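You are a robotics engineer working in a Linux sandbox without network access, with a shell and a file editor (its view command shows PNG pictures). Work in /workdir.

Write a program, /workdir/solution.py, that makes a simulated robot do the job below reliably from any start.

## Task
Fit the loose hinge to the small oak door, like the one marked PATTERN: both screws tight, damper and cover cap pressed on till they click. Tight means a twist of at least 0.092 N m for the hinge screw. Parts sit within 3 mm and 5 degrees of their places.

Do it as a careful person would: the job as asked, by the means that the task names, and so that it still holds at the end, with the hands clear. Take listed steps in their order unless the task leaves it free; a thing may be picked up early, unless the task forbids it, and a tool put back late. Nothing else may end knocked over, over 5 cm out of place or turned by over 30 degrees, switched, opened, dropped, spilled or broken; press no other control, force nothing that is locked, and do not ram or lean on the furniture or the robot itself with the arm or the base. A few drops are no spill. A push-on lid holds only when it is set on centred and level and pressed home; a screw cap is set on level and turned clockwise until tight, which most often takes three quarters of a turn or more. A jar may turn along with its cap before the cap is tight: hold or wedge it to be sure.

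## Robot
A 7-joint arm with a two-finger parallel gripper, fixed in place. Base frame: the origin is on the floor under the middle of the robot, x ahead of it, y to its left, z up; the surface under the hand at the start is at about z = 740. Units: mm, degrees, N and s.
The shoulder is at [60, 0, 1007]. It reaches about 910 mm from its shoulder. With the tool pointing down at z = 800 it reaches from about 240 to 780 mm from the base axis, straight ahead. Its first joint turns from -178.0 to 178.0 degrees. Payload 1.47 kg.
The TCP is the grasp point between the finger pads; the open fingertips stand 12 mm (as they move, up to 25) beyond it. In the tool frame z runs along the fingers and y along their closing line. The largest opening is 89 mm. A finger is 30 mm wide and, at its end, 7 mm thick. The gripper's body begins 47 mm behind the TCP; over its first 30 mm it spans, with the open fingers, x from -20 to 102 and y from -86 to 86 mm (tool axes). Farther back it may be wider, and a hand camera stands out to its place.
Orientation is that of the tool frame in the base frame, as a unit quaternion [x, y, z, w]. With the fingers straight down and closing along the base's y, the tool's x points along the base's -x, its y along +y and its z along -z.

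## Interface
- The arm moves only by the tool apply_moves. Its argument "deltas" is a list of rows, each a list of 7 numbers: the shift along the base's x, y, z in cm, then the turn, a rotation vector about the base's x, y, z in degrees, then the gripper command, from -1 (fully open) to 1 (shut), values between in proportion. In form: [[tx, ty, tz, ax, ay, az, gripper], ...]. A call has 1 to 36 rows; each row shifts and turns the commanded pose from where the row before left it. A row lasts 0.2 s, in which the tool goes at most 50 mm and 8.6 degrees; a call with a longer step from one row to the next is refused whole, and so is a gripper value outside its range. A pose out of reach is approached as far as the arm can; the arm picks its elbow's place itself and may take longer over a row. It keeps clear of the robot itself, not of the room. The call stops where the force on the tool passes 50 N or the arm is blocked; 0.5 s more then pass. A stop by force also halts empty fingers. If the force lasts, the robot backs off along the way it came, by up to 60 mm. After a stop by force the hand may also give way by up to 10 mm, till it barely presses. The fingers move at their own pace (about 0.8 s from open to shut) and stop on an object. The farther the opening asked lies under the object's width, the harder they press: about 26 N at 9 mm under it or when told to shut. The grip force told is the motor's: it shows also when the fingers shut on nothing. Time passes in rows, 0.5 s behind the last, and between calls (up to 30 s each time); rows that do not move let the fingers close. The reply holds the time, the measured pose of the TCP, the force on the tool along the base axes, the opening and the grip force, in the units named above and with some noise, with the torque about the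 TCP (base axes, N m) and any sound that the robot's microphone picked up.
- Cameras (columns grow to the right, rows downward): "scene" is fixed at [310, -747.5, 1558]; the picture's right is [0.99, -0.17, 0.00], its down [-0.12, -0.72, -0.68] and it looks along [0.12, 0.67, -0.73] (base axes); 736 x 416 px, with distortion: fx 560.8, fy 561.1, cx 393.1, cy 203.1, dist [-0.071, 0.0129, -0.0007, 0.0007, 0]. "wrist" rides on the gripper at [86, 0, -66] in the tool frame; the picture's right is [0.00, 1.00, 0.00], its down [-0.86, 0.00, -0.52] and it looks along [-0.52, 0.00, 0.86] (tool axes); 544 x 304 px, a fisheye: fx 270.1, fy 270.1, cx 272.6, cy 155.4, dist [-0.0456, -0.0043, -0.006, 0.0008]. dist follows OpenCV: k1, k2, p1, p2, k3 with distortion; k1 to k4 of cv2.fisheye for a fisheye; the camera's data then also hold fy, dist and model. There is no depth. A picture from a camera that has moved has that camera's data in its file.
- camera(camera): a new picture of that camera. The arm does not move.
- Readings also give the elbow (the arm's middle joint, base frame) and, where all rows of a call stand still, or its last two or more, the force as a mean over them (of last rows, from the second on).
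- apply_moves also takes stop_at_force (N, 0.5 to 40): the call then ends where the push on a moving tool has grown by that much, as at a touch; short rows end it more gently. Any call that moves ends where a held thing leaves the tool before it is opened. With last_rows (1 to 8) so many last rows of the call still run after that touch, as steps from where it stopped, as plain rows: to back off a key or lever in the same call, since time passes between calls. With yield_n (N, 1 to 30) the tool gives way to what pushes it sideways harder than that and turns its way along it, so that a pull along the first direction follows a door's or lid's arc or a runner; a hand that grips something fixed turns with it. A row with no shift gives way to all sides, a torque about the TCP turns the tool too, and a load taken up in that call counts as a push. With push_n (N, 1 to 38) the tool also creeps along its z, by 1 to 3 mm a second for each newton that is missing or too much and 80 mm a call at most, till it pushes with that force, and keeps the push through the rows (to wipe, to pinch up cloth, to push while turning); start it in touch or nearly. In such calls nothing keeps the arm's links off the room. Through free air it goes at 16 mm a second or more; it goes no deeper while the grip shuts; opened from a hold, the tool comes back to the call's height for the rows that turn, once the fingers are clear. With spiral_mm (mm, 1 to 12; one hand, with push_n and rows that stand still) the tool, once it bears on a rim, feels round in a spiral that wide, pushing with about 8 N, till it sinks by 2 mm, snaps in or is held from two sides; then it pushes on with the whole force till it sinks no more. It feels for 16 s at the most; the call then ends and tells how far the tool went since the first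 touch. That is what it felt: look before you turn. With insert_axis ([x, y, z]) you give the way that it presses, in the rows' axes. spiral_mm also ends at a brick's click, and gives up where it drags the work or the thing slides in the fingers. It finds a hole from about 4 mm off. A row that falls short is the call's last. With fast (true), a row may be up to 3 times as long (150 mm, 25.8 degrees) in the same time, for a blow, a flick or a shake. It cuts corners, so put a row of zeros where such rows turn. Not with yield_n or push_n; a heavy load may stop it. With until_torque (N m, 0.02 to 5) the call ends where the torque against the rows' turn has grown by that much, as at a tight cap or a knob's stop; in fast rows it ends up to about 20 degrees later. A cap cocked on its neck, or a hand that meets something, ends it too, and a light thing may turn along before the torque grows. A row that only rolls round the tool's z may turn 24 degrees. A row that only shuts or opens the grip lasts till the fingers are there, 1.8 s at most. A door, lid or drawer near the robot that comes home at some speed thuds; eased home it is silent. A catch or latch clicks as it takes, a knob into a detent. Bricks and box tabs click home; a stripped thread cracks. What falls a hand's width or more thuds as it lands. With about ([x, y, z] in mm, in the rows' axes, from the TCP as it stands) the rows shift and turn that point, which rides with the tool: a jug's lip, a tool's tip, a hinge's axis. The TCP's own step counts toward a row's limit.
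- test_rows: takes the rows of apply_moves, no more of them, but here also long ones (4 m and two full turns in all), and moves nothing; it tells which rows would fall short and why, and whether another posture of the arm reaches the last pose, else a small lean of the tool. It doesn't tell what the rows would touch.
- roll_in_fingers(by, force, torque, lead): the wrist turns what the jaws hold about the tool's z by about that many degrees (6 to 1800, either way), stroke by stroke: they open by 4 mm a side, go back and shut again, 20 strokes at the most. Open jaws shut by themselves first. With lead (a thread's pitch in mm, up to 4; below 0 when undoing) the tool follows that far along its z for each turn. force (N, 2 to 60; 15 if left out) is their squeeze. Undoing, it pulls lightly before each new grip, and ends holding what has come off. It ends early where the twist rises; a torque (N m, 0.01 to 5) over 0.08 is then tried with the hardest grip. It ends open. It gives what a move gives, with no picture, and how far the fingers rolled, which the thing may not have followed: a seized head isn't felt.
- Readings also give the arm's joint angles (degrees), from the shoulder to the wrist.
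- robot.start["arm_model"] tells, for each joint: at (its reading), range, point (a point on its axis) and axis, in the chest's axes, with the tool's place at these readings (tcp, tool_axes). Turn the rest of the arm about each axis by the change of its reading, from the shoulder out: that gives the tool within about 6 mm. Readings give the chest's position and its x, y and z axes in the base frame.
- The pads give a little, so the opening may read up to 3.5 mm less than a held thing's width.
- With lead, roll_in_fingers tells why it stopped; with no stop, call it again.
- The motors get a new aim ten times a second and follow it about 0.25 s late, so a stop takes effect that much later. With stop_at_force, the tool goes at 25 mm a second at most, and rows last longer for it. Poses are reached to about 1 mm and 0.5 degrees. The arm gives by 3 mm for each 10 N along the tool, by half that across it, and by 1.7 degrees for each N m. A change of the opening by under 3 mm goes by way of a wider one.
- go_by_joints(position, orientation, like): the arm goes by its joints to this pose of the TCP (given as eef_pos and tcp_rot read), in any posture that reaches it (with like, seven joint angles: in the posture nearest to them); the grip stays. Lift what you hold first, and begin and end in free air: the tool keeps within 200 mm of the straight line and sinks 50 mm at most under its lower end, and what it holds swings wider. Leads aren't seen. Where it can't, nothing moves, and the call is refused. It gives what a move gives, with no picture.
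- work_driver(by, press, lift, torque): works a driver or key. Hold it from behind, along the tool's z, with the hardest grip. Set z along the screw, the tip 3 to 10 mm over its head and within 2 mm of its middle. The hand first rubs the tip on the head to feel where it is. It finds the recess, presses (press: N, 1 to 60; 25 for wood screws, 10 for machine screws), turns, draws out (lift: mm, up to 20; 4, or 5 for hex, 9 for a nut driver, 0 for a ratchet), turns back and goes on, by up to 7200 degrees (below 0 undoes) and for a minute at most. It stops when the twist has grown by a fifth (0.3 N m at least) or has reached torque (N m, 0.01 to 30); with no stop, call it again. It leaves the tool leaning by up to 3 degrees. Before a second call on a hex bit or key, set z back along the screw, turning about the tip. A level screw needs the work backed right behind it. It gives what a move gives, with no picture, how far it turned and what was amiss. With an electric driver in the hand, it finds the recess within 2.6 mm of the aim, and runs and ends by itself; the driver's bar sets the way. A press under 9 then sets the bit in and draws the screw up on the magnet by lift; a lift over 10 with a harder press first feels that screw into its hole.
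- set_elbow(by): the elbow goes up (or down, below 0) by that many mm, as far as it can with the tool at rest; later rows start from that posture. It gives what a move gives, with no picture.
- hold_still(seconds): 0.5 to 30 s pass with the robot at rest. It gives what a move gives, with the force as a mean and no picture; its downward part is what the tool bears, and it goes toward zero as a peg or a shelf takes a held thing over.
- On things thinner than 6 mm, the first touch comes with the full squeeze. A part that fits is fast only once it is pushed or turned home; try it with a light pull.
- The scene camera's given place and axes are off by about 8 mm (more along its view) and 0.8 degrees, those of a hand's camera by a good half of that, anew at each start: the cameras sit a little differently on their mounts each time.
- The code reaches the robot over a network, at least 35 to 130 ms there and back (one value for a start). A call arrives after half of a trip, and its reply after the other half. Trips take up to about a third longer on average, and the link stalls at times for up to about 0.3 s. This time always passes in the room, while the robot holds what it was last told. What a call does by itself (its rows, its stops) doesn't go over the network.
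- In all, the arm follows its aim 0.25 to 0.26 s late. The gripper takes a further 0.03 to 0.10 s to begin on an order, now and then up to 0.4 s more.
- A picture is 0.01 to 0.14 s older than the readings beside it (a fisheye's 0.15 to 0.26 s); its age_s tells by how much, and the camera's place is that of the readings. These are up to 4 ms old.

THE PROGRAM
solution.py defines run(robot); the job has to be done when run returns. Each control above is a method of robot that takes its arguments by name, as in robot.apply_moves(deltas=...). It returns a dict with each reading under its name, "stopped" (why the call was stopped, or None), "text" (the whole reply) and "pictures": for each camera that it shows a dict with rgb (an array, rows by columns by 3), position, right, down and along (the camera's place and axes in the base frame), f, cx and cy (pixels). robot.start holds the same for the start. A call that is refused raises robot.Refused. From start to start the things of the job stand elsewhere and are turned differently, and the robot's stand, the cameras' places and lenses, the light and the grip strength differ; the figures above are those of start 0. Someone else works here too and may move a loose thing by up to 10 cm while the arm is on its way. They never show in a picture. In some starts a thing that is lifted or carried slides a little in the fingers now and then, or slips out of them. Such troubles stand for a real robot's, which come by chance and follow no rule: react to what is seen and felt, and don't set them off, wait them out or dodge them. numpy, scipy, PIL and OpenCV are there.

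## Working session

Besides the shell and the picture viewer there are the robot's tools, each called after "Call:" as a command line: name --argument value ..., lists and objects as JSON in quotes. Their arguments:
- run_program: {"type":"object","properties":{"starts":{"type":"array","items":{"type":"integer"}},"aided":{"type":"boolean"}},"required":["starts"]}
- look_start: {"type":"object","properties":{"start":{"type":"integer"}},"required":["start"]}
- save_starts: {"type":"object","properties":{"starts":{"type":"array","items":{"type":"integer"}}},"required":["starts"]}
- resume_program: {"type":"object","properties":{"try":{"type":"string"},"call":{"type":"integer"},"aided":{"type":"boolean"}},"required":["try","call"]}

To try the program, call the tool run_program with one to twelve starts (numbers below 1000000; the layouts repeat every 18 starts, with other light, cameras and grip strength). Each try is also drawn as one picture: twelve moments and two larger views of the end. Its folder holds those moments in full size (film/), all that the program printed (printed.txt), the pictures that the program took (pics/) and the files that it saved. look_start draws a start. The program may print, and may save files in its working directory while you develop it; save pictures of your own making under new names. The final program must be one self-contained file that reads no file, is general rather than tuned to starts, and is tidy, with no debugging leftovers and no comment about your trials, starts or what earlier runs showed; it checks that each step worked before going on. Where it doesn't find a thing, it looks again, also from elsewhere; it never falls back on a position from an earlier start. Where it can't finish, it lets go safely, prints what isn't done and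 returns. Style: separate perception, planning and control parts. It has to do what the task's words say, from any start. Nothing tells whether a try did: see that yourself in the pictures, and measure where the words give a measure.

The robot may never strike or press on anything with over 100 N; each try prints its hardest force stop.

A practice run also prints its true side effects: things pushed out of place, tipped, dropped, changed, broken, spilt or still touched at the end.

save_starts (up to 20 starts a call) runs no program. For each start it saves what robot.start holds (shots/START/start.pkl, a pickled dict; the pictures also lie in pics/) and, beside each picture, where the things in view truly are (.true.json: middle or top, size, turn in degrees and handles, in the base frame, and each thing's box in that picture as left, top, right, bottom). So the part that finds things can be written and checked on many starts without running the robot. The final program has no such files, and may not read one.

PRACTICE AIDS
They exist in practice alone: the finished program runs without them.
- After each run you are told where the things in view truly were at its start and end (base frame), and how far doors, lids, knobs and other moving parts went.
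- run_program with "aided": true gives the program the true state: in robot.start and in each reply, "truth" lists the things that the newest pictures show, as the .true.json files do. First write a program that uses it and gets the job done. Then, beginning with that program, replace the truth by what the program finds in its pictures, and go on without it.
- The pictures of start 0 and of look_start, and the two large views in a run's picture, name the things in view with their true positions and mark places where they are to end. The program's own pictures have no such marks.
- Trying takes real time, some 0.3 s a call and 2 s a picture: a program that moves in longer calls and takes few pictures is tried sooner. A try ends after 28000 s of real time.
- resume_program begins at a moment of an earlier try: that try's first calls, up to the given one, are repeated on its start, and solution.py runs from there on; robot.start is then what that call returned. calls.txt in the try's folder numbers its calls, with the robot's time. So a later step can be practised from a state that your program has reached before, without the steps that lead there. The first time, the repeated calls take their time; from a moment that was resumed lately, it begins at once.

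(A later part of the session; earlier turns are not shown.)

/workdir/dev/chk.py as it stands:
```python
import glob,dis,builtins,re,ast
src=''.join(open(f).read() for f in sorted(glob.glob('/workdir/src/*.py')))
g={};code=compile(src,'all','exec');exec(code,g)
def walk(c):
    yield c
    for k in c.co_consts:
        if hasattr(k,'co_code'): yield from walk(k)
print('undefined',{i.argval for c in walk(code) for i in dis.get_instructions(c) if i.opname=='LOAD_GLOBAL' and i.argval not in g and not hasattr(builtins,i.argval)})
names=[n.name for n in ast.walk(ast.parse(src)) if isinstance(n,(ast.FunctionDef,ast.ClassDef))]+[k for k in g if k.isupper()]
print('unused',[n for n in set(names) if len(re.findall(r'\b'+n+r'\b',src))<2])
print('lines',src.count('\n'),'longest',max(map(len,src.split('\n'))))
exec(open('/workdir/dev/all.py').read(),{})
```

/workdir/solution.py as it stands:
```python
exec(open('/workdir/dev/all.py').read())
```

```bash
cd /workdir && python3 dev/chk.py; cat src/*.py > solution.py; wc -l src/*; cat src/41_worker.py
```

```text
undefined set()
unused []
lines 1986 longest 130
   108 src/00_head.py
   198 src/10_shapes.py
   233 src/20_view.py
   194 src/21_parts.py
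   109 src/22_scene.py
    18 src/23_hold.py
    76 src/30_kin.py
    34 src/31_plan.py
   141 src/32_grips.py
   209 src/33_planner.py
   112 src/40_arm.py
   274 src/41_worker.py
   271 src/50_job.py
     9 src/90_run.py
  1986 total
SURVEY_SPOTS = [(x, y, 25) for x, y in ((-190, -170), (-190, 90), (-190, 330), (20, 350), (220, 320), (220, 60), (90, -170))]
SEARCH = np.array([pose(0.6 * count ** 0.5 * rot(137.5 * count * Z) @ X) for count in (0, *range(24))])   # an even spiral


class Worker:
    """Looks for things, picks them up, carries them and puts them down."""

    def __init__(self, robot):
        self.arm, self.kinematics = Arm(robot), Kinematics(robot.start)
        self.scene = self.held = self.hold = self.first_hold = self.held_width = None
        self.failed_picks, self.drags, self.troubles_in_hand = [], [], 0
        self.twists = itertools.cycle((20, 7, 33, 13, 27, 0))   # so that each new search looks from other sides

    def planner(self, without=None):
        return Planner(self.kinematics, self.scene.terrain(without or self.held))

    def travel(self, tool):
        """Go to a pose. A held thing goes slowly and low where the arm allows it, and comes down feeling its way."""
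        arm, planner = self.arm, self.planner()
        points, path = hand_points(round(arm.gap)), []
        if self.held:
            points = np.vstack([points, apply(inverse(self.hold), self.held.shape.cloud(8))])
            path = planner.carriage(arm.angles, arm.aim, tool, points)
            arm.move(*path, step=21)
        if not path or self.kinematics.twisted(arm.angles, arm.aim):
            if not (route := planner.route(arm.angles, arm.aim, tool, points)):
                raise Trouble("there is no clear way for the arm")
            arm.swing(*route)
        arm.move(tool, **{"step": 5, "stop_at_force": 6} if self.held else {})

    def look_at(self, point, reach, count, twist=0):
        views = []
        for tool in self.planner().views(point, reach, count, twist):
            self.travel(tool)
            self.arm.grip(FULL_GAP)
            views.append(self.arm.look())
        return views

    def survey(self, twist=0):
        spots = apply(self.scene.jig, SURVEY_SPOTS) + 2 * twist * rot(25 * twist * Z) @ X
        return [view for spot in spots for view in self.look_at(spot, 290, 1, twist)]

    def get_bearings(self):
        """Find the jig, calibrate the hand's camera on it, and see roughly where the parts are."""
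        views = []
        for attempt in range(4):
            self.scene = Scene(guess_jig([self.arm.overview(), *views])[attempt % 2])
            self.arm.camera.mount = CAMERA_MOUNT
            views = self.look_at(apply(self.scene.jig, (20, 70, 45)), 340, 4, 10 * attempt)
            jig, score = find_jig(views) if views else (None, 0)
            if score > 0.7:
                break
        else:
            raise Trouble("the door in its jig was not found")
        self.scene = Scene(jig)
        views += self.survey()
        self.arm.camera.tint = table_tint(views, jig)
        close = self.look_at(apply(jig, (-10, 20, 33)), 170, 3)
        self.scene = Scene(calibrate(jig, views + close, (3, 2, 1.5, 1, 1))[0])
        for thing in self.scene.parts:
            thing.frame = next((frame for _, frame in self.scene.candidates(thing, views, 3)), None)

    def leads(self, thing):
        """Frames at which to look for the thing: where it was last seen, round about there, then all over the table."""
        if thing.frame is not None:
            yield thing.frame
            around = self.look_at(thing.middle, 260, 4)
            yield from (frame for _, frame in self.scene.candidates(thing, around, 5)[:2])
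        for twist in itertools.islice(self.twists, 2):
            views = self.look_at(apply(self.scene.jig, (20, 70, 45)), 300, 3, twist) + self.survey(twist)
            yield from (frame for _, frame in self.scene.candidates(thing, views, 8)[:4])

    def locate(self, thing):
        """Measure in close views where the thing is, and what lies round it."""
        best = (0, None, None)
        for lead in self.leads(thing):
            point = apply(lead, thing.shape.middle)
            views = self.look_at(point, 150 + thing.shape.size / 3, 3)
            best = max([best, *((*found, views) for found in self.scene.candidates(thing, views, 3, point))], key=score_of)
            if best[0] > thing.sure:
                break
        if best[0] < 0.75 * thing.sure:
            self.scene.misses.clear()
            raise Trouble(f"the {thing.shape.name} was not found")
        _, thing.frame, views = best
        thing.fell = False
        self.scene.note_clutter(views, thing.middle)

    def choose(self, thing, grips, suits):
        """The best grip that has not failed there yet, that the arm can get to and whose hold suits what follows; or None."""
        def usable(grip):
            tool, points = thing.frame @ grip.hold, hand_points(grip.width + grip.spare)
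            failed = any(distance(tool, other) < 2.5 and np.abs((tool * other)[:3, :3].sum(0)).min() > 0.99
                         for other in self.failed_picks)
            return not failed and suits(grip.hold) and planner.route(arm.angles, arm.aim, backed_off(tool, grip.hover), points)

        arm, planner = self.arm, self.planner()
        return next(filter(usable, self.planner(thing).grips(thing, grips)), None)

    def close_in(self, thing, hover):
        """Go to the hover pose, and make sure that the thing is still below."""
        self.travel(hover)
        views, frame = best_views([self.arm.look()], thing.middle, self.scene.terrain(thing)), thing.frame
        if views and not shows(views, thing.shape, frame):
            self.locate(thing)
            if distance(thing.frame, frame) > 3:
                raise Trouble(f"the {thing.shape.name} is no longer where it was")
            self.travel(hover)

    def pick(self, thing, grip, exact=True):
        arm, tool = self.arm, thing.frame @ grip.hold
        arm.grip(grip.width + grip.spare)
        self.close_in(thing, backed_off(tool, grip.hover))
        arm.grip(grip.width + grip.spare)
        self.failed_picks.append(tool)
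        grazing = self.scene.terrain(thing).clearance([tool], hand_points(grip.width), 0)[0] < (1 if exact else 3)
        if arm.move(shift(z=3 * grazing) @ tool, step=4, stop_at_force=6) and grazing:
            arm.touch(6, 3)
        if distance(arm.tool, tool) > 4:
            raise Trouble(f"the fingers did not get down to the {thing.shape.name}")
        arm.grip(0)
        if arm.empty:
            self.scene.misses.append(thing.middle)
        if arm.empty or (exact and abs(arm.gap - grip.width) > 2):
            raise Trouble(f"the fingers did not get hold of the {thing.shape.name}")
        self.failed_picks.clear()
        self.held, self.hold, self.held_width = thing, lined_up(inverse(thing.frame) @ arm.tool, thing.shape), grip.width
        self.first_hold, self.troubles_in_hand = self.hold, 0
        arm.lift(12, step=4)

    def drag(self, thing):
        """Draw a thing out of a tight place with the shut fingertips; False where they cannot get at it."""
        failed_ways = [way for middle, way in self.drags if norm(middle - thing.middle) < 1.5]
        arm, path = self.arm, self.planner(thing).dragging(thing, failed_ways)
        if path is None or (thing is self.scene.driver and thing.upright):
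            return False
        self.drags.append((thing.middle, (path[1] - path[0])[:3, 3]))
        arm.grip(0)
        self.travel(shift(z=HOVER) @ path[0])
        if not arm.move(shift(z=5) @ path[0], step=4, stop_at_force=6):
            raise Trouble(f"the fingers did not get down to the {thing.shape.name}")
        arm.touch(9)
        pressed = shift(z=arm.tool[2, 3] - path[0][2, 3] - 1.2)
        arm.move(pressed @ path[0])
        arm.move(pressed @ path[1], step=3, stop_at_force=10)
        thing.frame = pose((arm.tool - pressed @ path[0])[:3, 3] / 2) @ thing.frame
        arm.lift(HOVER)
        self.failed_picks.clear()
        return True

    def rearrange(self, thing):
        """Move a thing to where it can be taken well, and turn it as far towards upright as one grip allows."""
        def can_be_put_down(hold):
            return grips is TOPPLING_GRIPS or planner.parking(thing, lined_up(hold, thing.shape)) is not None

        planner = self.planner(thing)
        if len(self.failed_picks) > 1 and self.drag(thing):
            return
        for grips in makeshift_grips(thing):
            if grip := self.choose(thing, grips, can_be_put_down):
                self.pick(thing, grip, exact=False)
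                return self.park()
        self.failed_picks.clear()
        if not self.drag(thing):
            raise Trouble(f"the {thing.shape.name} cannot be gripped where it is")

    def fetch(self, thing, suits):
        """Pick a located thing up with a hold that suits what is to follow; where none can be had, move it first."""
        for _ in range(6):
            if len(self.failed_picks) < 3 and (grip := self.choose(thing, working_grips(thing), suits)):
                return self.pick(thing, grip)
            self.rearrange(thing)
            self.locate(thing)
        raise Trouble(f"the {thing.shape.name} does not come to lie well")

    def draw_out(self):
        """Lift the screwdriver from its stand, and feel sideways that its tip is free; if not, let it down again."""
        top = shift(z=DRIVER_HOVER - 12) @ self.arm.aim
        self.arm.move(top, step=21)
        if not self.arm.move(top @ shift(y=14), step=3, stop_at_force=3):
            self.arm.move(top)
            self.arm.touch(DRIVER_HOVER + 4, 5)
            self.release(18, DRIVER_HOVER)
            raise Trouble("the screwdriver slid back into its stand")

    @property
    def held_frame(self):
        return self.arm.tool @ inverse(self.hold)

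    def lower(self, frame, start, force):
        """Lower the held thing from start mm over a frame until it bears; returns how far above the frame it stopped."""
        arm, goal = self.arm, frame @ self.hold
        arm.lift(max(0, goal[2, 3] + start - arm.aim[2, 3]))
        if arm.move(shift(z=start) @ goal, step=5, stop_at_force=6):
            arm.touch(start + 3 + force / 3, force)
        return arm.tool[2, 3] - goal[2, 3]

    def release(self, spare=10, hover=HOVER):
        self.held.frame, self.held = self.held_frame, None
        self.arm.grip(self.arm.gap + spare)
        self.arm.move(backed_off(self.arm.aim, hover), step=12)

    def measure_hold(self, frame):
        """Find out anew how the held thing sits in the fingers, by a look and a touch on bare ground."""
        proving, floor = self.planner().proving(self.held.shape, frame, self.hold)
        self.travel(shift(z=25) @ proving @ self.hold)
        view = self.arm.look()
        if not any(self.arm.touch(55, 3) for _ in range(2)):
            raise Trouble(f"the {self.held.shape.name} has slid too far in the fingers")
        self.hold = fit_hold(self.held.shape, self.first_hold, view, (view.tool - self.arm.tool)[2, 3], floor)
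        self.arm.lift(10)
        if not self.planner().free([shift(z=1) @ frame @ self.hold], self.held_width, 0)[0]:
            raise Trouble(f"the {self.held.shape.name} has slid too far in the fingers")

    def approaches(self, frame, hover):
        """Bring the held thing over a frame and yield places to try round it, measuring the hold anew now and then."""
        self.travel(shift(z=hover) @ frame @ self.hold)
        view = self.arm.look()
        if abs(self.arm.gap - self.held_width) > 2.5:
            raise Trouble(f"the {self.held.shape.name} is no longer held properly")
        if shows([view], self.held.shape, self.held_frame):
            yield from frame @ SEARCH[:5]
        for count in (12, len(SEARCH)):
            self.measure_hold(frame)
            self.travel(shift(z=hover) @ frame @ self.hold)
            yield from frame @ SEARCH[:count]
            along_pads, farthest = unit(np.cross(self.arm.aim[:3, 1], Z)), self.held.shape.size / 14
            yield from (pose(side * way * along_pads) @ frame for way in np.arange(3, farthest, 1.5) for side in (1, -1))
        raise Trouble(f"the {self.held.shape.name} does not go into place")

    def insert(self, frame, start, force, slack):
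        """Lower the held thing into a frame, until it bears within slack of it."""
        for place in self.approaches(frame, start + 8):
            if abs(self.lower(place, start, force)) < slack:
                return

    def park(self):
        """Put the held thing down: the screwdriver into its stand, a part on free table, upright if the hold allows."""
        frame = self.planner().parking(self.held, self.hold) if self.troubles_in_hand < 3 else None
        if frame is None:
            self.travel(self.planner().laying(self.held, self.hold))
            self.arm.touch(80)
            self.release()
        elif self.held is self.scene.driver:
            self.insert(frame, 60, 5, 20)
            self.release(18, DRIVER_HOVER)
        else:
            self.travel(shift(z=12) @ frame @ self.hold)
            if self.lower(frame, 6, 3) < -3:
                self.arm.touch(HOVER)
            self.release()

    def recover(self):
        """After a Trouble, get the hand empty and clear."""
        arm = self.arm
        with suppress(Trouble):
            arm.move(rest=3)
        if self.held and arm.empty:
            self.scene.note_fall(self.held, self.held_frame)
            self.held = None
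        if not self.held:
            arm.grip(min(arm.gap + 8, FULL_GAP))
        with suppress(Shortfall):
            arm.move(self.kinematics.within_reach(shift(z=15) @ arm.aim, arm.angles), step=8)
        if self.held:
            self.troubles_in_hand += 1
            self.park()

    def withdraw(self, home):
        self.recover()
        self.travel(home)
        self.arm.grip(FULL_GAP)
```

```bash
cd /workdir && cat src/21_parts.py src/22_scene.py; cat dev/screwset.py
```

```text
def disc(radius, thickness=-1):
    size = int(np.ceil(radius))
    return cv2.circle(np.zeros((2 * size + 1,) * 2, np.uint8), (size, size), int(round(radius)), 1, thickness)


def brass_cue(colours, scale):
    """A small yellow spot with grey all round it: the adjusting screw on the hinge's arm."""
    yellow = blur(colours[..., 1], 0.8 * scale)
    return (yellow - cv2.dilate(yellow, disc(6.5 * scale, 1))) / 0.12


def blue_cue(colours, scale):
    return blur(np.clip((-colours[..., 1] - colours[..., 2] - 0.2) / 0.25, 0, 1), 6 * scale)


def orange_cue(colours, scale):
    return blur(np.clip(np.minimum(colours[..., 2] - 0.38, colours[..., 1] - 0.15) / 0.12, 0, 1), 11 * scale)


def patches(image, length):
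    """What is left of the image without all that runs on straight for the given length."""
    size, background = int(length / 2), 0
    for angle in np.radians(np.arange(0, 180, 15)):
        end = np.rint(size * np.array([np.cos(angle), np.sin(angle)])).astype(int)
        bar = cv2.line(np.zeros((2 * size + 1,) * 2, np.uint8), size - end, size + end, 1)
        background = np.maximum(background, cv2.morphologyEx(image, cv2.MORPH_OPEN, bar))
    return np.maximum(image - background, 0)


def greyness(colours):
    return np.clip((0.25 - norm(colours[..., 1:])) / 0.1, 0, 1)


def dark_cue(colours, scale):
    """A grey patch of the cap's size that is darker than the surface round it."""
    dark = patches(6 - blur(colours[..., 0], scale), 52 * scale)
    return 1.5 * blur(np.minimum(dark / 0.3, 1) * greyness(colours), 7 * scale)


def glint_cue(colours, scale):
    """A small patch of fine grey detail."""
    detail = blur(norm(colours - blur(colours, 1.5 * scale)), 1.5 * scale)
    return blur(np.clip((patches(detail, 26 * scale) - 0.005) / 0.04, 0, 1.5) * greyness(colours), 2.5 * scale)


def spot(views, cue, heights, plausible):
    """Points that stand out by the cue in several views, best first, with their votes."""
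    maps, points = [], []
    for view in views:
        scale = view.focal[0] * -view.frame[2, 2] / (view.eye[2] - heights[0] - 10)
        response = (cue(view.true_colours, scale) * view.open).astype(np.float32)
        rows, columns = np.nonzero((response == cv2.dilate(response, np.ones((9, 9)))) & (response > 0.1))
        best = np.argsort(-response[rows, columns])[:60]
        rays = view.rays(np.vstack([np.c_[columns[best], rows[best]], view.centre]))
        points.append(view.eye + rays[:, None] * ((heights - view.eye[2]) / rays[:, 2:])[..., None])
        maps.append(np.clip(response, 0, 1))
    points = np.concatenate(points).reshape(-1, 3)
    points = points[plausible(points)]
    weights = np.array([view.sample(view.open, points) * view.scale(points) ** 2 for view in views])
    weights /= weights.max(0) + 1e-9
    values = np.sqrt([view.sample(response, points) for view, response in zip(views, maps)])
    votes = ((weights * values).sum(0) / np.maximum(weights.sum(0) + 0.2, 2)) ** 2
    found = []
    while len(found) < 8 and votes.max(initial=0) > 0.06:
        found.append((points[votes.argmax()], votes.max()))
        votes[norm((points - found[-1][0])[:, :2]) < 14] = 0
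    return found


def table_tint(views, jig):
    """The tint that the bare table has in these pictures."""
    points = apply(jig, box_points((-250, 300, -100, 400, 0, 0), 20))
    points = points[Terrain(jig).above(points, 30) > -1]
    tints = np.concatenate([view.sample(view.colours, points)[view.sample(view.open, points) == 1] for view in views])
    return np.median(tints, 0) * np.float32([0, 1, 1])


def vividness(views, points):
    """How yellow or red the points look at the least."""
    return np.min([view.sample(view.true_colours[..., 1:].max(2) * view.open, points) for view in views], 0)


def best_views(views, point, terrain, count=5):
    """The nearest views that have the point in sight."""
    clear = [view for view in views if view.sample(view.open, point) > 0.5
             and terrain.above(line(point + 5 * Z, view.eye, 4)).min() > 0]
    return sorted(clear, key=lambda view: -view.scale(point))[:count]


def best_of(shape, groups, views, slack, spread):
    """Align the best frames out of groups of similar ones; returns the best score and its frame."""
    scores = [edge_scores(shape, frames, views, slack) for frames in groups]
    results = []
    for index in np.argsort([-score.max() for score in scores])[:4]:
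        frame = align(shape, groups[index][scores[index].argmax()], views, spread, np.linspace(1 + 2 * slack, 1, 5))
        results.append((edge_scores(shape, [frame], views)[0], frame))
    return max(results, key=score_of)


def fit_hinge(views, brass, _floor):
    """The hinge's score and frame, given the place of its brass screw."""
    leans = [turn(z=yaw) @ turn(y=pitch) @ turn(x=roll) @ shift(50, 0, -21.4)
             for yaw in (-4, 0, 4) for pitch in (10, 0, -8, -16, -26) for roll in range(-36, 37, 12)]
    groups = [pose(brass) @ turn(z=heading) @ np.array(leans) for heading in range(0, 360, 12)]
    return best_of(HINGE, groups, views, 1.2, (3, 3, 3, 10, 10, 5))


def driver_in_stand(stand, views):
    """The frame of the screwdriver that is down in its stand, or stuck on the way in."""
    seated = align(DRIVER, stand, views, (0.2, 0.2, 0, 1.5, 1.5, 10), (8, 6, 4, 3, 2, 1), stand @ shift(z=30))
    depths = np.array([shift(z=-depth) for depth in range(2, STAND_DEPTH - 8, 3)])
    groups = [stand @ shift(z=STAND_DEPTH) @ turn(x, y) @ depths for x, y in itertools.product(range(-21, 22, 3), repeat=2)]
    score, stuck = best_of(DRIVER, groups, views, 2, (5, 5, 5, 3, 3, 10))
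    return stuck if distance(stuck, stand) > 8 and score > edge_scores(DRIVER, [seated], views)[0] + 0.2 else seated


def fallen_driver(handle, views):
    """The frame of the screwdriver that lies or leans with its handle round a point."""
    leans = [turn(y=lean) @ shift(x, y, -z) for lean in range(50, 116, 4) for x in (-8, 0, 8) for y in (-3, 0, 3)
             for z in range(115, 166, 10)]
    groups = np.array([pose(handle) @ turn(z=heading) @ np.array(leans) for heading in range(0, 360, 4)])
    frame = max((best_of(DRIVER, third, views, 2, (8, 8, 8, 5, 5, 5)) for third in np.split(groups, 3)), key=score_of)[1]
    return pose(frame[:3, 3]) @ turn(z=bearing(frame[:3, 2])) @ turn(y=angle_between(frame[:3, 2], Z))


def fit_driver(stand, views, handle, _floor):
    """The screwdriver's score and frame, given a point in its handle."""
    *aside, height = apply(inverse(stand), handle)
    standing = height > 105 and norm(aside) < 18 + (height - 105) / 2
    frame = driver_in_stand(stand, views) if standing else fallen_driver(handle, views)
    return edge_scores(DRIVER, [frame], views)[0], frame


def resting(shape, rest):
    """The frame of a shape that rests, turned by rest, on the plane z = 0 with its middle over the origin."""
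    return shift(*-apply(rest, shape.middle)[:2], -apply(rest, shape.cloud())[:, 2].min()) @ rest


def level_shifts(radius, step):
    return np.array([pose(offset) for offset in box_points((-radius, radius) * 2 + (0, 0), step)[::2]])


def fit_clip(shape, radius, views, point, floor):
    """The score and frame of the damper or cap that rests on the floor within radius of the point.

    Where close views fit no level rest, it may be propped up on something.
    """
    feet, slack = level_shifts(radius, radius / 7) @ shift(*point[:2], floor), radius / 14
    groups = [feet @ turn(z=heading) @ resting(shape, rest) for rest in RESTS[shape] for heading in range(0, 360, 10)]
    level = best_of(shape, groups, views, slack, (3, 3, 0, 0, 0, 10))
    if level[0] > 0.55 or views[0].scale(point) < 1.1:
        return level
    groups.sort(key=lambda frames: -edge_scores(shape, frames, views, slack).max())
    rests = [frames[0, :3, :3] for frames in groups[:30]]
    groups = [feet @ resting(shape, pose(rotation=rot(lean * axis) @ rest))
              for rest in rests for axis in rest.T if abs(axis[2]) < 0.5 for lean in (-36, -24, -12, 12, 24, 36)]
    score, propped = best_of(shape, groups, views, slack, (3, 3, 2, 8, 8, 10))
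    return max(level, (score - 0.15, propped), key=score_of)


SCREW_CORE = np.concatenate([circle(Z, radius, 2)[0] + height * Z for height, radius in (
    (-13.5, 1.8), (-11, 1.8), (-8.5, 1.8), (-6, 1.8), (-3.5, 1.8), (-1, 3.9), (0, 3.9), (1, 3.7), (1.5, 2))])


def screw_scorer(views, point):
    """Scores frames near the point by their edges and by the shine of bare metal, which a shadow lacks."""
    shines = []
    for view in views:
        bright = cv2.morphologyEx(view.colours[..., 0], cv2.MORPH_TOPHAT, disc(5 * view.scale(point)))
        shines.append(np.clip((bright - 0.03) / 0.2, 0, 1) * greyness(view.true_colours) * view.open)

    def scores(frames, slack=0.3):
        cores = np.array([apply(frame, SCREW_CORE) for frame in frames])
        shine = np.mean([view.sample(image, cores).mean(1) for view, image in zip(views, shines)], 0)
        return edge_scores(SCREW, frames, views, slack) + shine

    return scores


def fit_screw(views, point, floor):
    """The score and frame of a screw that stands, lies or, less likely, stands on its head on a level floor near the point."""
    scores, feet = screw_scorer(views, point), level_shifts(8.5, 1.4) @ shift(*point[:2], floor)

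    def best(frames):
        return max(zip(scores(frames), frames), key=score_of)

    def polished(frame):
        anchor = pose(apply(frame, SCREW.middle))
        return best(np.concatenate([level_shifts(1.2, 0.35) @ anchor @ turn(z=yaw) @ inverse(anchor) @ frame
                                    for yaw in (-6, -3, 0, 3, 6)]))

    standing, inverted = (polished(best(feet @ resting(SCREW, rest))[1]) for rest in (turn(), UPSIDE_DOWN))
    lying = max((best(feet @ turn(z=heading) @ resting(SCREW, SCREW_LYING)) for heading in range(0, 360, 10)), key=score_of)
    return max(standing, polished(lying[1]), (inverted[0] - 0.15, inverted[1]), key=score_of)
@dataclass(eq=False)
class Thing:
    """A loose thing: how it is recognised, where it is (None if not known), and whether it fell since it was last seen."""
    shape: Shape
    cue: Callable
    cue_heights: tuple
    fit: Callable
    sure: float
    frame: np.ndarray = None
    fell: bool = False

    @property
    def middle(self):
        return apply(self.frame, self.shape.middle)

    @property
    def upright(self):
        return self.frame[2, 2] > 0.6

    @property
    def inverted(self):
        return self.frame[2, 2] < -0.6


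class Scene:
    """What is known of the table: the jig and the loose things."""

    def __init__(self, jig):
        self.jig = jig
        self.hinge = Thing(HINGE, brass_cue, (5, 45), fit_hinge, 1.03)
        self.damper = Thing(DAMPER, blue_cue, (8, 20), partial(fit_clip, DAMPER, 14), 1.2)
        self.cap = Thing(CAP, dark_cue, (4, 14), partial(fit_clip, CAP, 21), 1.25)
        self.screws = [Thing(SCREW, glint_cue, (2, 14), fit_screw, 1.4) for _ in SCREW_PLACES]
        self.parts = [self.hinge, self.damper, self.cap, *self.screws]
        self.driver = Thing(DRIVER, orange_cue, (10, 200), partial(fit_driver, jig @ DRIVER_PLACE), 1.15, jig @ DRIVER_PLACE)
        self.misses = []                   # points at which the fingers shut on nothing
        self.clutter = np.zeros((0, 3))    # points of plugs and leads that lie about

    def placed(self, without=None):
        """The shapes and frames of the pattern and of each loose thing whose place is known."""
        pattern = self.jig @ PATTERN_PLACE
        loose = [thing for thing in (*self.parts, self.driver) if thing is not without and thing.frame is not None]
        return [(HINGE, pattern), (DAMPER, pattern @ DAMPER_PLACE), (CAP, pattern @ CAP_PLACE),
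                *((thing.shape, thing.frame) for thing in loose)]

    def clouds(self, without=None):
        return [apply(frame, shape.cloud()) for shape, frame in self.placed(without)]

    def terrain(self, without=None):
        sway = [apply(self.jig, box_points(SWAY, 1.4))] if self.driver.fell else []
        return Terrain(self.jig, [*self.clouds(without), self.clutter, *sway])

    def note_fall(self, thing, frame):
        thing.frame = shift(z=5 - self.terrain(thing).above(apply(frame, thing.shape.middle))) @ frame
        thing.fell = True

    def note_clutter(self, views, near):
        """Map what lies on the table round a point and has a vivid colour, apart from the known things."""
        points = box_points((-50, 50, -50, 50, 1, 13), 1.4) + (*near[:2], self.jig[2, 3])
        ground = points[:, 2] - Terrain(self.jig, self.clouds()).above(points, 3)
        elsewhere = np.abs(self.clutter - near)[:, :2].max(1) > 50
        vivid = (vividness(views, points) > 0.75) & (ground < self.jig[2, 3] + 1)
        self.clutter = np.vstack([self.clutter[elsewhere], points[vivid]])

    def sightings(self, thing, views, bare, known):
        """Points where these views may show the thing, best first, with their votes."""
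        (low, high), glinting = thing.cue_heights, thing.cue is glint_cue

        def plausible(points):
            local, height = apply(inverse(self.jig), points), bare.above(points)
            missed = sum(norm((points - miss)[:, :2]) < 15 for miss in self.misses)
            apart = known.above(points, 4) >= np.minimum(bare.above(points, 4) - FLANGE_STEP, high if glinting else low)
            return (over(local, [TABLE], -8) & ~over(local, KEEP_OUT + GLINTING * glinting, 4)
                    & (low <= height) & (height <= high) & apart & (missed < 2))

        return spot(views, thing.cue, self.jig[2, 3] + np.arange(low, high + 40, 2.0), plausible)

    def discounted(self, screw, point, vote, views, known):
        """The vote for a glint and the views of it, less what known things or the pin of a plug account for there."""
        beside = [(shape, align(shape, frame, views, (1, 1, 0, 0, 0, 3), (2, 1.5, 1))) for shape, frame in self.placed(screw)
                  if norm(apply(frame, shape.cloud()) - point).min() < 14]
        if beside:
            return min(vote, 0.25), [without_edges(view, beside) for view in views]
        ring = circle(Z, 11, 2)[0] + (*point[:2], self.jig[2, 3] + 10)
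        on_plug = (vividness(views, ring) > 0.45) & (known.above(ring, 30) > 9)
        return (0 if on_plug.any() else vote), views

    def candidates(self, thing, views, count, near=None):
        """The evidence and the frame for each of the thing's best sightings, all over or near a point; the best first."""
        bare, known, results = Terrain(self.jig), Terrain(self.jig, self.clouds(thing)), []
        sightings = [(point, vote) for point, vote in self.sightings(thing, views, bare, known)
                     if near is None or norm((point - near)[:2]) < 25 + thing.shape.size / 3]
        for point, vote in sightings[:count]:
            if clear := best_views(views, point, known):
                if thing.cue is glint_cue:
                    vote, clear = self.discounted(thing, point, vote, clear, known)
                floors = {point[2] - bare.above(point) + step for step in (0, bare.above(point, 4) - known.above(point, 4))}
                score, frame = max((thing.fit(clear, point, floor) for floor in floors), key=score_of)
                heights = known.above(apply(frame, thing.shape.cloud()))
                if heights.min() < 6 and np.mean(heights < -2) < 0.25:
                    results.append((score + vote, frame))
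        return sorted(results, key=score_of, reverse=True)


def shows(views, shape, frame):
    """Whether the pictures show the shape at that frame."""
    return edge_scores(shape, level_shifts(1, 0.5) @ frame, views, 0.3).max() > 0.2


exec(open('/workdir/dev/lab.py').read())
import re,json
from PIL import Image
cases=[]
for run in sorted(glob.glob('runs/0[4-7]*_start*')):
    if not os.path.exists(run+'/log.txt'): continue
    L=[l for l in open(run+'/log.txt') if re.match(r'#### \[\d+\] (examine|cands) screw ',l)]
    if len(L)<3 and not run.startswith('runs/065'): continue
    if run.startswith('runs/074'):
        st=pickle.load(open('runs/069_start161/state_94.pkl','rb'));jig,mount,tint=st['jig'],st['cam']['mount'],st['cam']['tint']
        calls=[int(l.split()[0]) for l in open(run+'/calls.txt') if 'camera' in l];calls=[c for c in calls if c>94]
        fs=sorted(glob.glob(run+'/pics/*_wrist.png'),key=lambda f:int(f.split('/')[-1].split('_')[0]))[-len(calls):];pics=[]
        for c,f in zip(calls,fs):
            p=json.load(open(f[:-3]+'json'));p['rgb']=np.array(Image.open(f).convert('RGB'));p['call']=c;p['frames']=st['frames'];p['read']=dict(eef_pos=None,finger_gap=89)
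            p['truth']=[dict(name='hinge screw',centre=np.array([507.,-150,755]))];p['tag']=['leads'];pics.append(p)
        L=L[1:]
    elif os.path.exists(run+'/pics.pkl') and os.path.exists(run+'/cal.pkl'):
        cal=pickle.load(open(run+'/cal.pkl','rb'))
        if len(cal)<3: continue
        jig,mount,tint=cal;pics=[p for p in pickle.load(open(run+'/pics.pkl','rb')) if p['model']=='fisheye']
    else: continue
    prev=0;seen=[]
    for l in L:
        call=int(re.search(r'\[(\d+)\]',l)[1]);m=re.search(r'at \[(.*?)\]',l)
        ps=[p for p in pics if p['call']<=call]
        if m: ps=ps[-3:];near=apply(jig,np.array(m[1].split(),float))
        else: ps=[p for p in ps if p['call']>prev][-10:];near=None
        prev=call
        if not ps or 'frames' not in ps[-1]: continue
        T=[np.array(t['centre'],float) for p in ps for t in p['truth'] or [] if 'hinge screw' in t['name']]
        fr=ps[-1]['frames']
        if not T: continue
        d=[99 if f is None else min(norm(apply(f,SCREW.middle)-t) for t in T) for f in fr[3:5]]
        if near is not None:
            dn=[99 if f is None else norm(apply(f,SCREW.middle)-near) for f in fr[3:5]]
            if min(dn)<2: who=int(np.argmin(dn))
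        other=fr[4-who];T=[t for t in T if other is None or norm(t-apply(other,SCREW.middle))>6]
        key=(None if near is None else tuple(np.round(near/8)),len(ps),tuple(np.round(T[0]/3)) if T else None)
        if seen.count(key)>=2: continue
        seen.append(key)
        cases.append(dict(run=run[5:],call=call,jig=jig,mount=mount,tint=tint,pics=[{k:v for k,v in p.items() if k not in('truth','frames')} for p in ps],frames=fr,who=who,near=near,true=T[0] if T else None))
pickle.dump(cases,open('/tmp/screwset.pkl','wb'));print(len(cases),sum(c['near'] is None for c in cases))
```

```bash
cd /workdir && cat dev/lab.py; cat src/20_view.py | sed -n 1,140p; sed -n 1,108p src/00_head.py
```

```text
import glob,pickle,time,sys,os
for f in sorted(glob.glob('/workdir/src/[0-8]*.py')): exec(compile(open(f).read(),f,'exec'))
np.set_printoptions(precision=2,suppress=True,linewidth=200)
RUN={int(d.split('start')[1]):d for d in sorted(glob.glob('/workdir/runs/01[789]_*'))}
def load(run,cal=True):
    run=RUN.get(run,run);V=[];jig=None;mount=CAMERA_MOUNT
    tint=None
    if cal: jig,mount,*tint=pickle.load(open(run+'/cal.pkl','rb'))
    cam=Camera();cam.mount=mount
    for p in pickle.load(open(run+'/pics.pkl','rb')):
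        if p['model']!='fisheye': continue
        v=View(p,cam,p['read']['eef_pos'],p['read']['finger_gap']);v.tag=p.get('tag');v.truth=p.get('truth');v.p=p;V.append(v)
    if tint: cam.tint=tint[0]
    elif cal and len(V)>10: cam.tint=table_tint(V,jig)
    return V,jig
def crop(v,c,half,size=300,draw=(),img=None,gamma=.75):
    "crop of +-half mm round point c, with shapes drawn"
    p=v.project(np.asarray(c,float));s=size/(2*half*v.scale(c));M=np.array([[s,0,size/2-s*p[0]],[0,s,size/2-s*p[1]]])
    im=cv2.warpAffine((255*(v.rgb/255.)**gamma).astype(np.uint8) if img is None else img,M,(size,size),flags=cv2.INTER_CUBIC)
    if im.ndim==2: im=np.dstack([im]*3)
    for (sh,fr),col in zip(draw,[(255,0,0),(0,255,0),(255,255,0),(0,255,255)]*9):
        for q in traced(sh,fr,v)[1]*s+M[:,2]: cv2.circle(im,(int(q[0]*16),int(q[1]*16)),9,col,-1,cv2.LINE_8,4)
    return im
def label(im,t): cv2.putText(im,str(t),(2,12),0,.42,(255,255,0),1);return im
def sheet(ims,cols,name='m.png'):
    ims=list(ims)
    while len(ims)%cols: ims.append(ims[0]*0)
    cv2.imwrite('/workdir/pics/'+name,np.vstack([np.hstack(ims[i:i+cols]) for i in range(0,len(ims),cols)])[...,::-1])
def show(T): return np.r_[T[:3,3],Rotation.from_matrix(T[:3,:3]).as_euler('ZYX',degrees=True)]
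def groups(V):
    "close-up triples with the truth of their thing"
    V=[v for v in V if v.tag not in('survey','hole','driver')];out=[]
    for v in V:
        ts=[t for t in v.truth if t['name']==v.tag]
        if not ts: continue
        t=min(ts,key=lambda t:norm(v.project(t['centre'])-v.centre))
        if norm(v.project(t['centre'])-v.centre)>60: continue
        if out and out[-1][0]['centre']==t['centre']: out[-1][1].append(v)
        else: out.append((t,[v]))
    return [o for o in out if len(o[1])>1]
def refine_shape(shape,cases,free,reach=1.5,prior=2.,mount=False):
    "cases: (frame, views). Returns the shape's parameter changes with their sigmas."
    nb,nr,nd=len(shape.boxes),len(shape.rings),len(shape.rods);n=6*nb+4*nr+7*nd;H=np.eye(n)/prior**2;g=np.zeros(n)
    for frame,views in cases:
        A=[];Bm=[];E=[];Wt=[]
        for v in views:
            P,N,off,w=match_edges(shape,frame,v,reach)
            if not len(P): continue
            f=lambda Q,fr=frame:(v.project(apply(fr,Q))*N).sum(1)
            e=f(P)-off;d=np.stack([(f(P+.01*a)-f(P))/.01 for a in np.eye(3)],1);J=np.zeros((len(P),n));used=np.zeros(len(P),bool)
            for k,r in enumerate(shape.rings):
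                on=(abs(norm(P-r[:3])-r[3])<1e-6)&(abs(P[:,2]-r[2])<1e-6);o=6*nb+4*k;used|=on
                J[on,o:o+3]=d[on];J[on,o+3]=(d*unit(P-r[:3])).sum(1)[on]
            for k,b in enumerate(shape.boxes):
                b=np.reshape(b,(3,2));on=abs(P[:,:,None]-b)<1e-6;ok=(on.any(2).sum(1)==2)&((P>b[:,0]-1e-6)&(P<b[:,1]+1e-6)).all(1)&~used;used|=ok
                J[ok,6*k:6*k+6]=(on*d[:,:,None]).reshape(-1,6)[ok]
            for k,(a,b,r) in enumerate(shape.rods):
                a=np.array(a,float);u=b-a;t=(P-a)@u/(u@u);q=P-a-t[:,None]*u;on=(abs(norm(q)-r)<1e-6)&(t>-1e-6)&(t<1+1e-6)&~used;o=6*nb+4*nr+7*k;used|=on
                J[on,o:o+7]=np.c_[d*(1-t[:,None]),d*t[:,None],(d*unit(q)).sum(1)][on]
            K=[(f(P,nudge(frame,.01*np.eye(6)[k],pose(apply(frame,shape.middle))))-f(P))/.01 for k in free]
            if mount: K+=[(f(P,v.frame@inverse(nudge(v.frame,.01*s))@frame)-f(P))/.01 for s in np.eye(6)]
            A.append(J);Bm.append(np.stack(K,1));E.append(e);Wt.append(w/(1+(e/(.7*reach))**2)/2)
        A,Bm,E,Wt=map(np.concatenate,(A,Bm,E,Wt));s=np.sqrt(Wt)[:,None];A=A*s;Bm=Bm*s;E=E*s[:,0]
        A=A-Bm@np.linalg.lstsq(Bm,A,rcond=None)[0];H+=A.T@A;g+=A.T@E
    x=-np.linalg.solve(H,g);sg=np.sqrt(1/np.diag(H));R=lambda a:tuple(np.round(a,1).tolist())
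    new=Shape(shape.name,tuple(R(b+x[6*k:6*k+6]) for k,b in enumerate(shape.boxes)),tuple(R(r+x[6*nb+4*k:][:4]) for k,r in enumerate(shape.rings)),
      tuple((R(a+y[:3]),R(b+y[3:6]),round(float(r+y[6]),1)) for k,(a,b,r) in enumerate(shape.rods) for y in [x[6*nb+4*nr+7*k:]]),spacing=shape.spacing)
    for k,b in enumerate(new.boxes): print(shape.boxes[k],b,sg[6*k:6*k+6])
    print(new.rings,new.rods)
    return new
def truths(V,key):
    out={}
    for v in V:
        for t in v.truth:
            if key in t['name']: out[tuple(t['centre'])]=t
    return list(out.values())
# ======================================================================================================================
# Perception
# ======================================================================================================================

def blur(image, sigma):
    return cv2.GaussianBlur(image, (0, 0), sigma)


def pick(image, pixels):
    """The image's values at pixel positions; zero outside of it."""
    flat = pixels.reshape(-1, 2).astype(np.float32)
    rows = np.pad(flat, ((0, 1024 - len(flat) % 1024), (0, 0))).reshape(-1, 1024, 2)
    values = cv2.remap(image, rows, None, cv2.INTER_LINEAR).reshape(-1, *image.shape[2:])
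    return values[:len(flat)].reshape(pixels.shape[:-1] + image.shape[2:])


def doubled(directions):
    """Unit directions in a picture with their angle doubled, which makes opposite ones alike."""
    return np.stack([directions[..., 0] ** 2 - directions[..., 1] ** 2, 2 * directions.prod(-1)], -1)


class Camera:
    """What is learnt about a camera on the way: its true mount, and the tint that it gives the grey table."""

    def __init__(self):
        self.mount, self.tint = CAMERA_MOUNT, np.zeros(3, np.float32)


class View:
    """A picture with its camera; for the hand's camera also the tool's pose and the finger gap."""

    def __init__(self, picture, camera, tcp=None, gap=None):
        self.rgb, self.camera, self.gap, self.softened = picture["rgb"], camera, gap, {}
        self.focal, self.centre = np.array([picture["f"], picture["fy"]]), np.array([picture["cx"], picture["cy"]])
        self.distortion, self.fisheye = np.array(picture["dist"]), picture["model"] == "fisheye"
        axes = rot(rotvec(np.array([picture["right"], picture["down"], picture["along"]]).T))
        self.tool = pose(picture["position"], axes) @ inverse(CAMERA_MOUNT)
        if tcp is not None:
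            self.tool[:3, 3] = tcp

    @property
    def frame(self):
        return self.tool @ self.camera.mount

    @property
    def eye(self):
        return self.frame[:3, 3]

    def pixels(self, points):
        """Where points given in the camera's own frame show."""
        k, sideways = self.distortion, points[..., :2]
        radius = np.hypot(points[..., :1], points[..., 1:2]) + 1e-9
        angle = np.minimum(np.arctan2(radius, points[..., 2:]), 1.3)
        if self.fisheye:
            ideal = sideways * (angle / radius * np.polyval([*k[::-1], 1], angle ** 2))
        else:
            flat, square = sideways * np.tan(angle) / radius, np.tan(angle) ** 2
            ideal = flat * (np.polyval([k[4], k[1], k[0], 1], square) + 2 * flat @ k[[3, 2], None]) + square * k[[3, 2]]
        return ideal * self.focal + self.centre

    def project(self, points):
        return self.pixels(apply(inverse(self.frame), points))

    def rays(self, pixels):
        """The directions in which the hand's camera sees these pixels."""
        flat = cv2.fisheye.undistortPoints(((pixels - self.centre) / self.focal)[None], np.eye(3), self.distortion)[0]
        return np.c_[flat, np.ones(len(flat))] @ self.frame[:3, :3].T

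    def sample(self, image, points):
        return pick(image, self.project(points))

    def scale(self, point):
        """Pixels per mm at a point."""
        return self.focal[0] / norm(point - self.eye)

    @cached_property
    def open(self):
        """1 where the room shows, 0 on the fingers and beyond the lens."""
        mask = np.full(self.rgb.shape[:2], not self.fisheye, np.uint8)
        if self.fisheye:
            cv2.circle(mask, np.rint(self.centre).astype(int), int(0.99 * self.focal[0]), 1, -1)
            for box in finger_boxes(self.gap):
                corners = self.pixels(apply(inverse(self.camera.mount), box_points(box, 15)))
                cv2.fillConvexPoly(mask, cv2.convexHull(np.rint(corners).astype(np.int32)), 0)
        return cv2.erode(mask, np.ones((3, 3)), borderValue=0).astype(np.float32)

    @cached_property
    def colours(self):
        """Logarithmic brightness, yellowness and redness."""
        red, green, blue = np.log(blur(self.rgb.astype(np.float32), 0.6) + 12).transpose(2, 0, 1)
        return np.dstack([(red + green + blue) / 3, green - blue, red - green])

    @property
    def true_colours(self):
        return self.colours - self.camera.tint

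    @cached_property
    def edges(self):
        """The doubled direction across the edge at each pixel, scaled by how much it stands out from its neighbours."""
        along_x, along_y = (cv2.Scharr(self.colours, -1, *order, scale=1 / 32) for order in ((1, 0), (0, 1)))
        strength = (along_x ** 2 + along_y ** 2).sum(2)
        field = np.dstack([(along_x ** 2 - along_y ** 2).sum(2), 2 * (along_x * along_y).sum(2)])
        return field * (self.open / np.sqrt((strength + 2e-4) * (blur(strength, 2.5) + 4e-4)))[..., None]

    def soft_edges(self, sigma):
        sigma = round(2 * sigma) / 2
        if sigma not in self.softened:
            self.softened[sigma] = blur(self.edges, sigma) * (1 + sigma ** 2) ** 0.5 if sigma else self.edges
        return self.softened[sigma]


def nudge(frame, step, anchor):
    """The frame shifted by step[:3] and turned by step[3:6], along the anchor's axes and about its origin."""
    return anchor @ pose(step[:3], rot(step[3:6])) @ inverse(anchor) @ frame


def traced(shape, frame, view):
    """The shape's edge points in sight, their pixels and the directions across the edges in the picture."""
    points, directions = shape.outline(apply(inverse(frame), view.eye))
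    pixels = view.project(apply(frame, points))
    across = unit(view.project(apply(frame, points + 0.1 * directions)) - pixels) @ [[0, 1], [-1, 0]]
    shown = pick(view.open, pixels) > 0.5
    return points[shown], pixels[shown], across[shown]


def without_edges(view, placed):
    """The view with the edges of the placed shapes blanked out, and the faint ones that are left counted twice."""
    weights = np.full(view.open.shape, 2, np.float32)
    for shape, frame in placed:
        for pixel in traced(replace(shape, spacing=0.5), frame, view)[1]:
            cv2.circle(weights, np.rint(16 * pixel).astype(int), 24, 0, -1, shift=4)
    result = copy(view)
    result.edges, result.softened = view.edges * weights[..., None], {}
    return result


def edge_scores(shape, frames, views, slack=0.0):
    """How well the shape's edges match the pictures, for frames that lie near each other; slack is in mm."""
    frames = np.asarray(frames)
    middle, total, count = frames[len(frames) // 2], np.zeros(len(frames)), 20
"""Fit a cup hinge to a door: seat it, drive both screws tight, clip on the damper and the cover cap.

The file has five parts: geometry, shapes of the things, perception, planning, and control with the job itself.
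Lengths are in mm, angles in degrees, poses are 4 x 4 matrices in the base frame unless named otherwise.
"""
import itertools
from contextlib import suppress
from copy import copy
from dataclasses import dataclass, replace
from functools import cache, cached_property, partial
from typing import Callable

import cv2
import numpy as np
from scipy.spatial import ConvexHull
from scipy.spatial.transform import Rotation

# ======================================================================================================================
# Geometry
# ======================================================================================================================

X, Y, Z = np.eye(3)


def rot(vector):
    return Rotation.from_rotvec(np.asarray(vector, float), degrees=True).as_matrix()


def rotvec(matrix):
    return Rotation.from_matrix(matrix).as_rotvec(degrees=True)


def pose(position=(0, 0, 0), rotation=np.eye(3)):
    result = np.eye(4)
    result[:3, :3], result[:3, 3] = rotation, position
    return result


def shift(x=0.0, y=0.0, z=0.0):
    return pose((x, y, z))


def turn(x=0.0, y=0.0, z=0.0):
    return pose(rotation=rot((x, y, z)))


def inverse(frame):
    return pose(-frame[:3, :3].T @ frame[:3, 3], frame[:3, :3].T)


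def apply(frame, points):
    return np.asarray(points, float) @ frame[:3, :3].T + frame[:3, 3]


def norm(vectors):
    return np.linalg.norm(vectors, axis=-1)


def unit(vectors):
    return vectors / (norm(vectors)[..., None] + 1e-12)


def wrap(angle):
    return (angle + 180) % 360 - 180


def bearing(vector):
    return np.degrees(np.arctan2(vector[..., 1], vector[..., 0]))


def angle_between(a, b):
    return np.degrees(np.arccos(np.clip(unit(a) @ unit(b), -1, 1)))


def distance(frame, other):
    return norm(frame[:3, 3] - other[:3, 3])


def hand_down(heading, pitch=0.0):
    """Tool orientation with the fingers down and the camera's side towards heading; pitch swings the tips that way."""
    return rot(heading * Z) @ np.diag([1.0, -1, -1]) @ rot(pitch * Y)


def heading_of(tool):
    """The heading of a tool pose (or of many) that points roughly down."""
    return np.degrees(np.arctan2(tool[..., 0, 1] + tool[..., 1, 0], tool[..., 0, 0] - tool[..., 1, 1]))


def lattice(*axes):
    return np.stack(np.meshgrid(*axes, indexing="ij"), -1).astype(float)


def score_of(entry):
    return entry[0]


class Trouble(Exception):
    """A step did not work."""


class Slip(Trouble):
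    """What the fingers held has left them."""


class Shortfall(Trouble):
    """The arm did not get where it was sent."""
```

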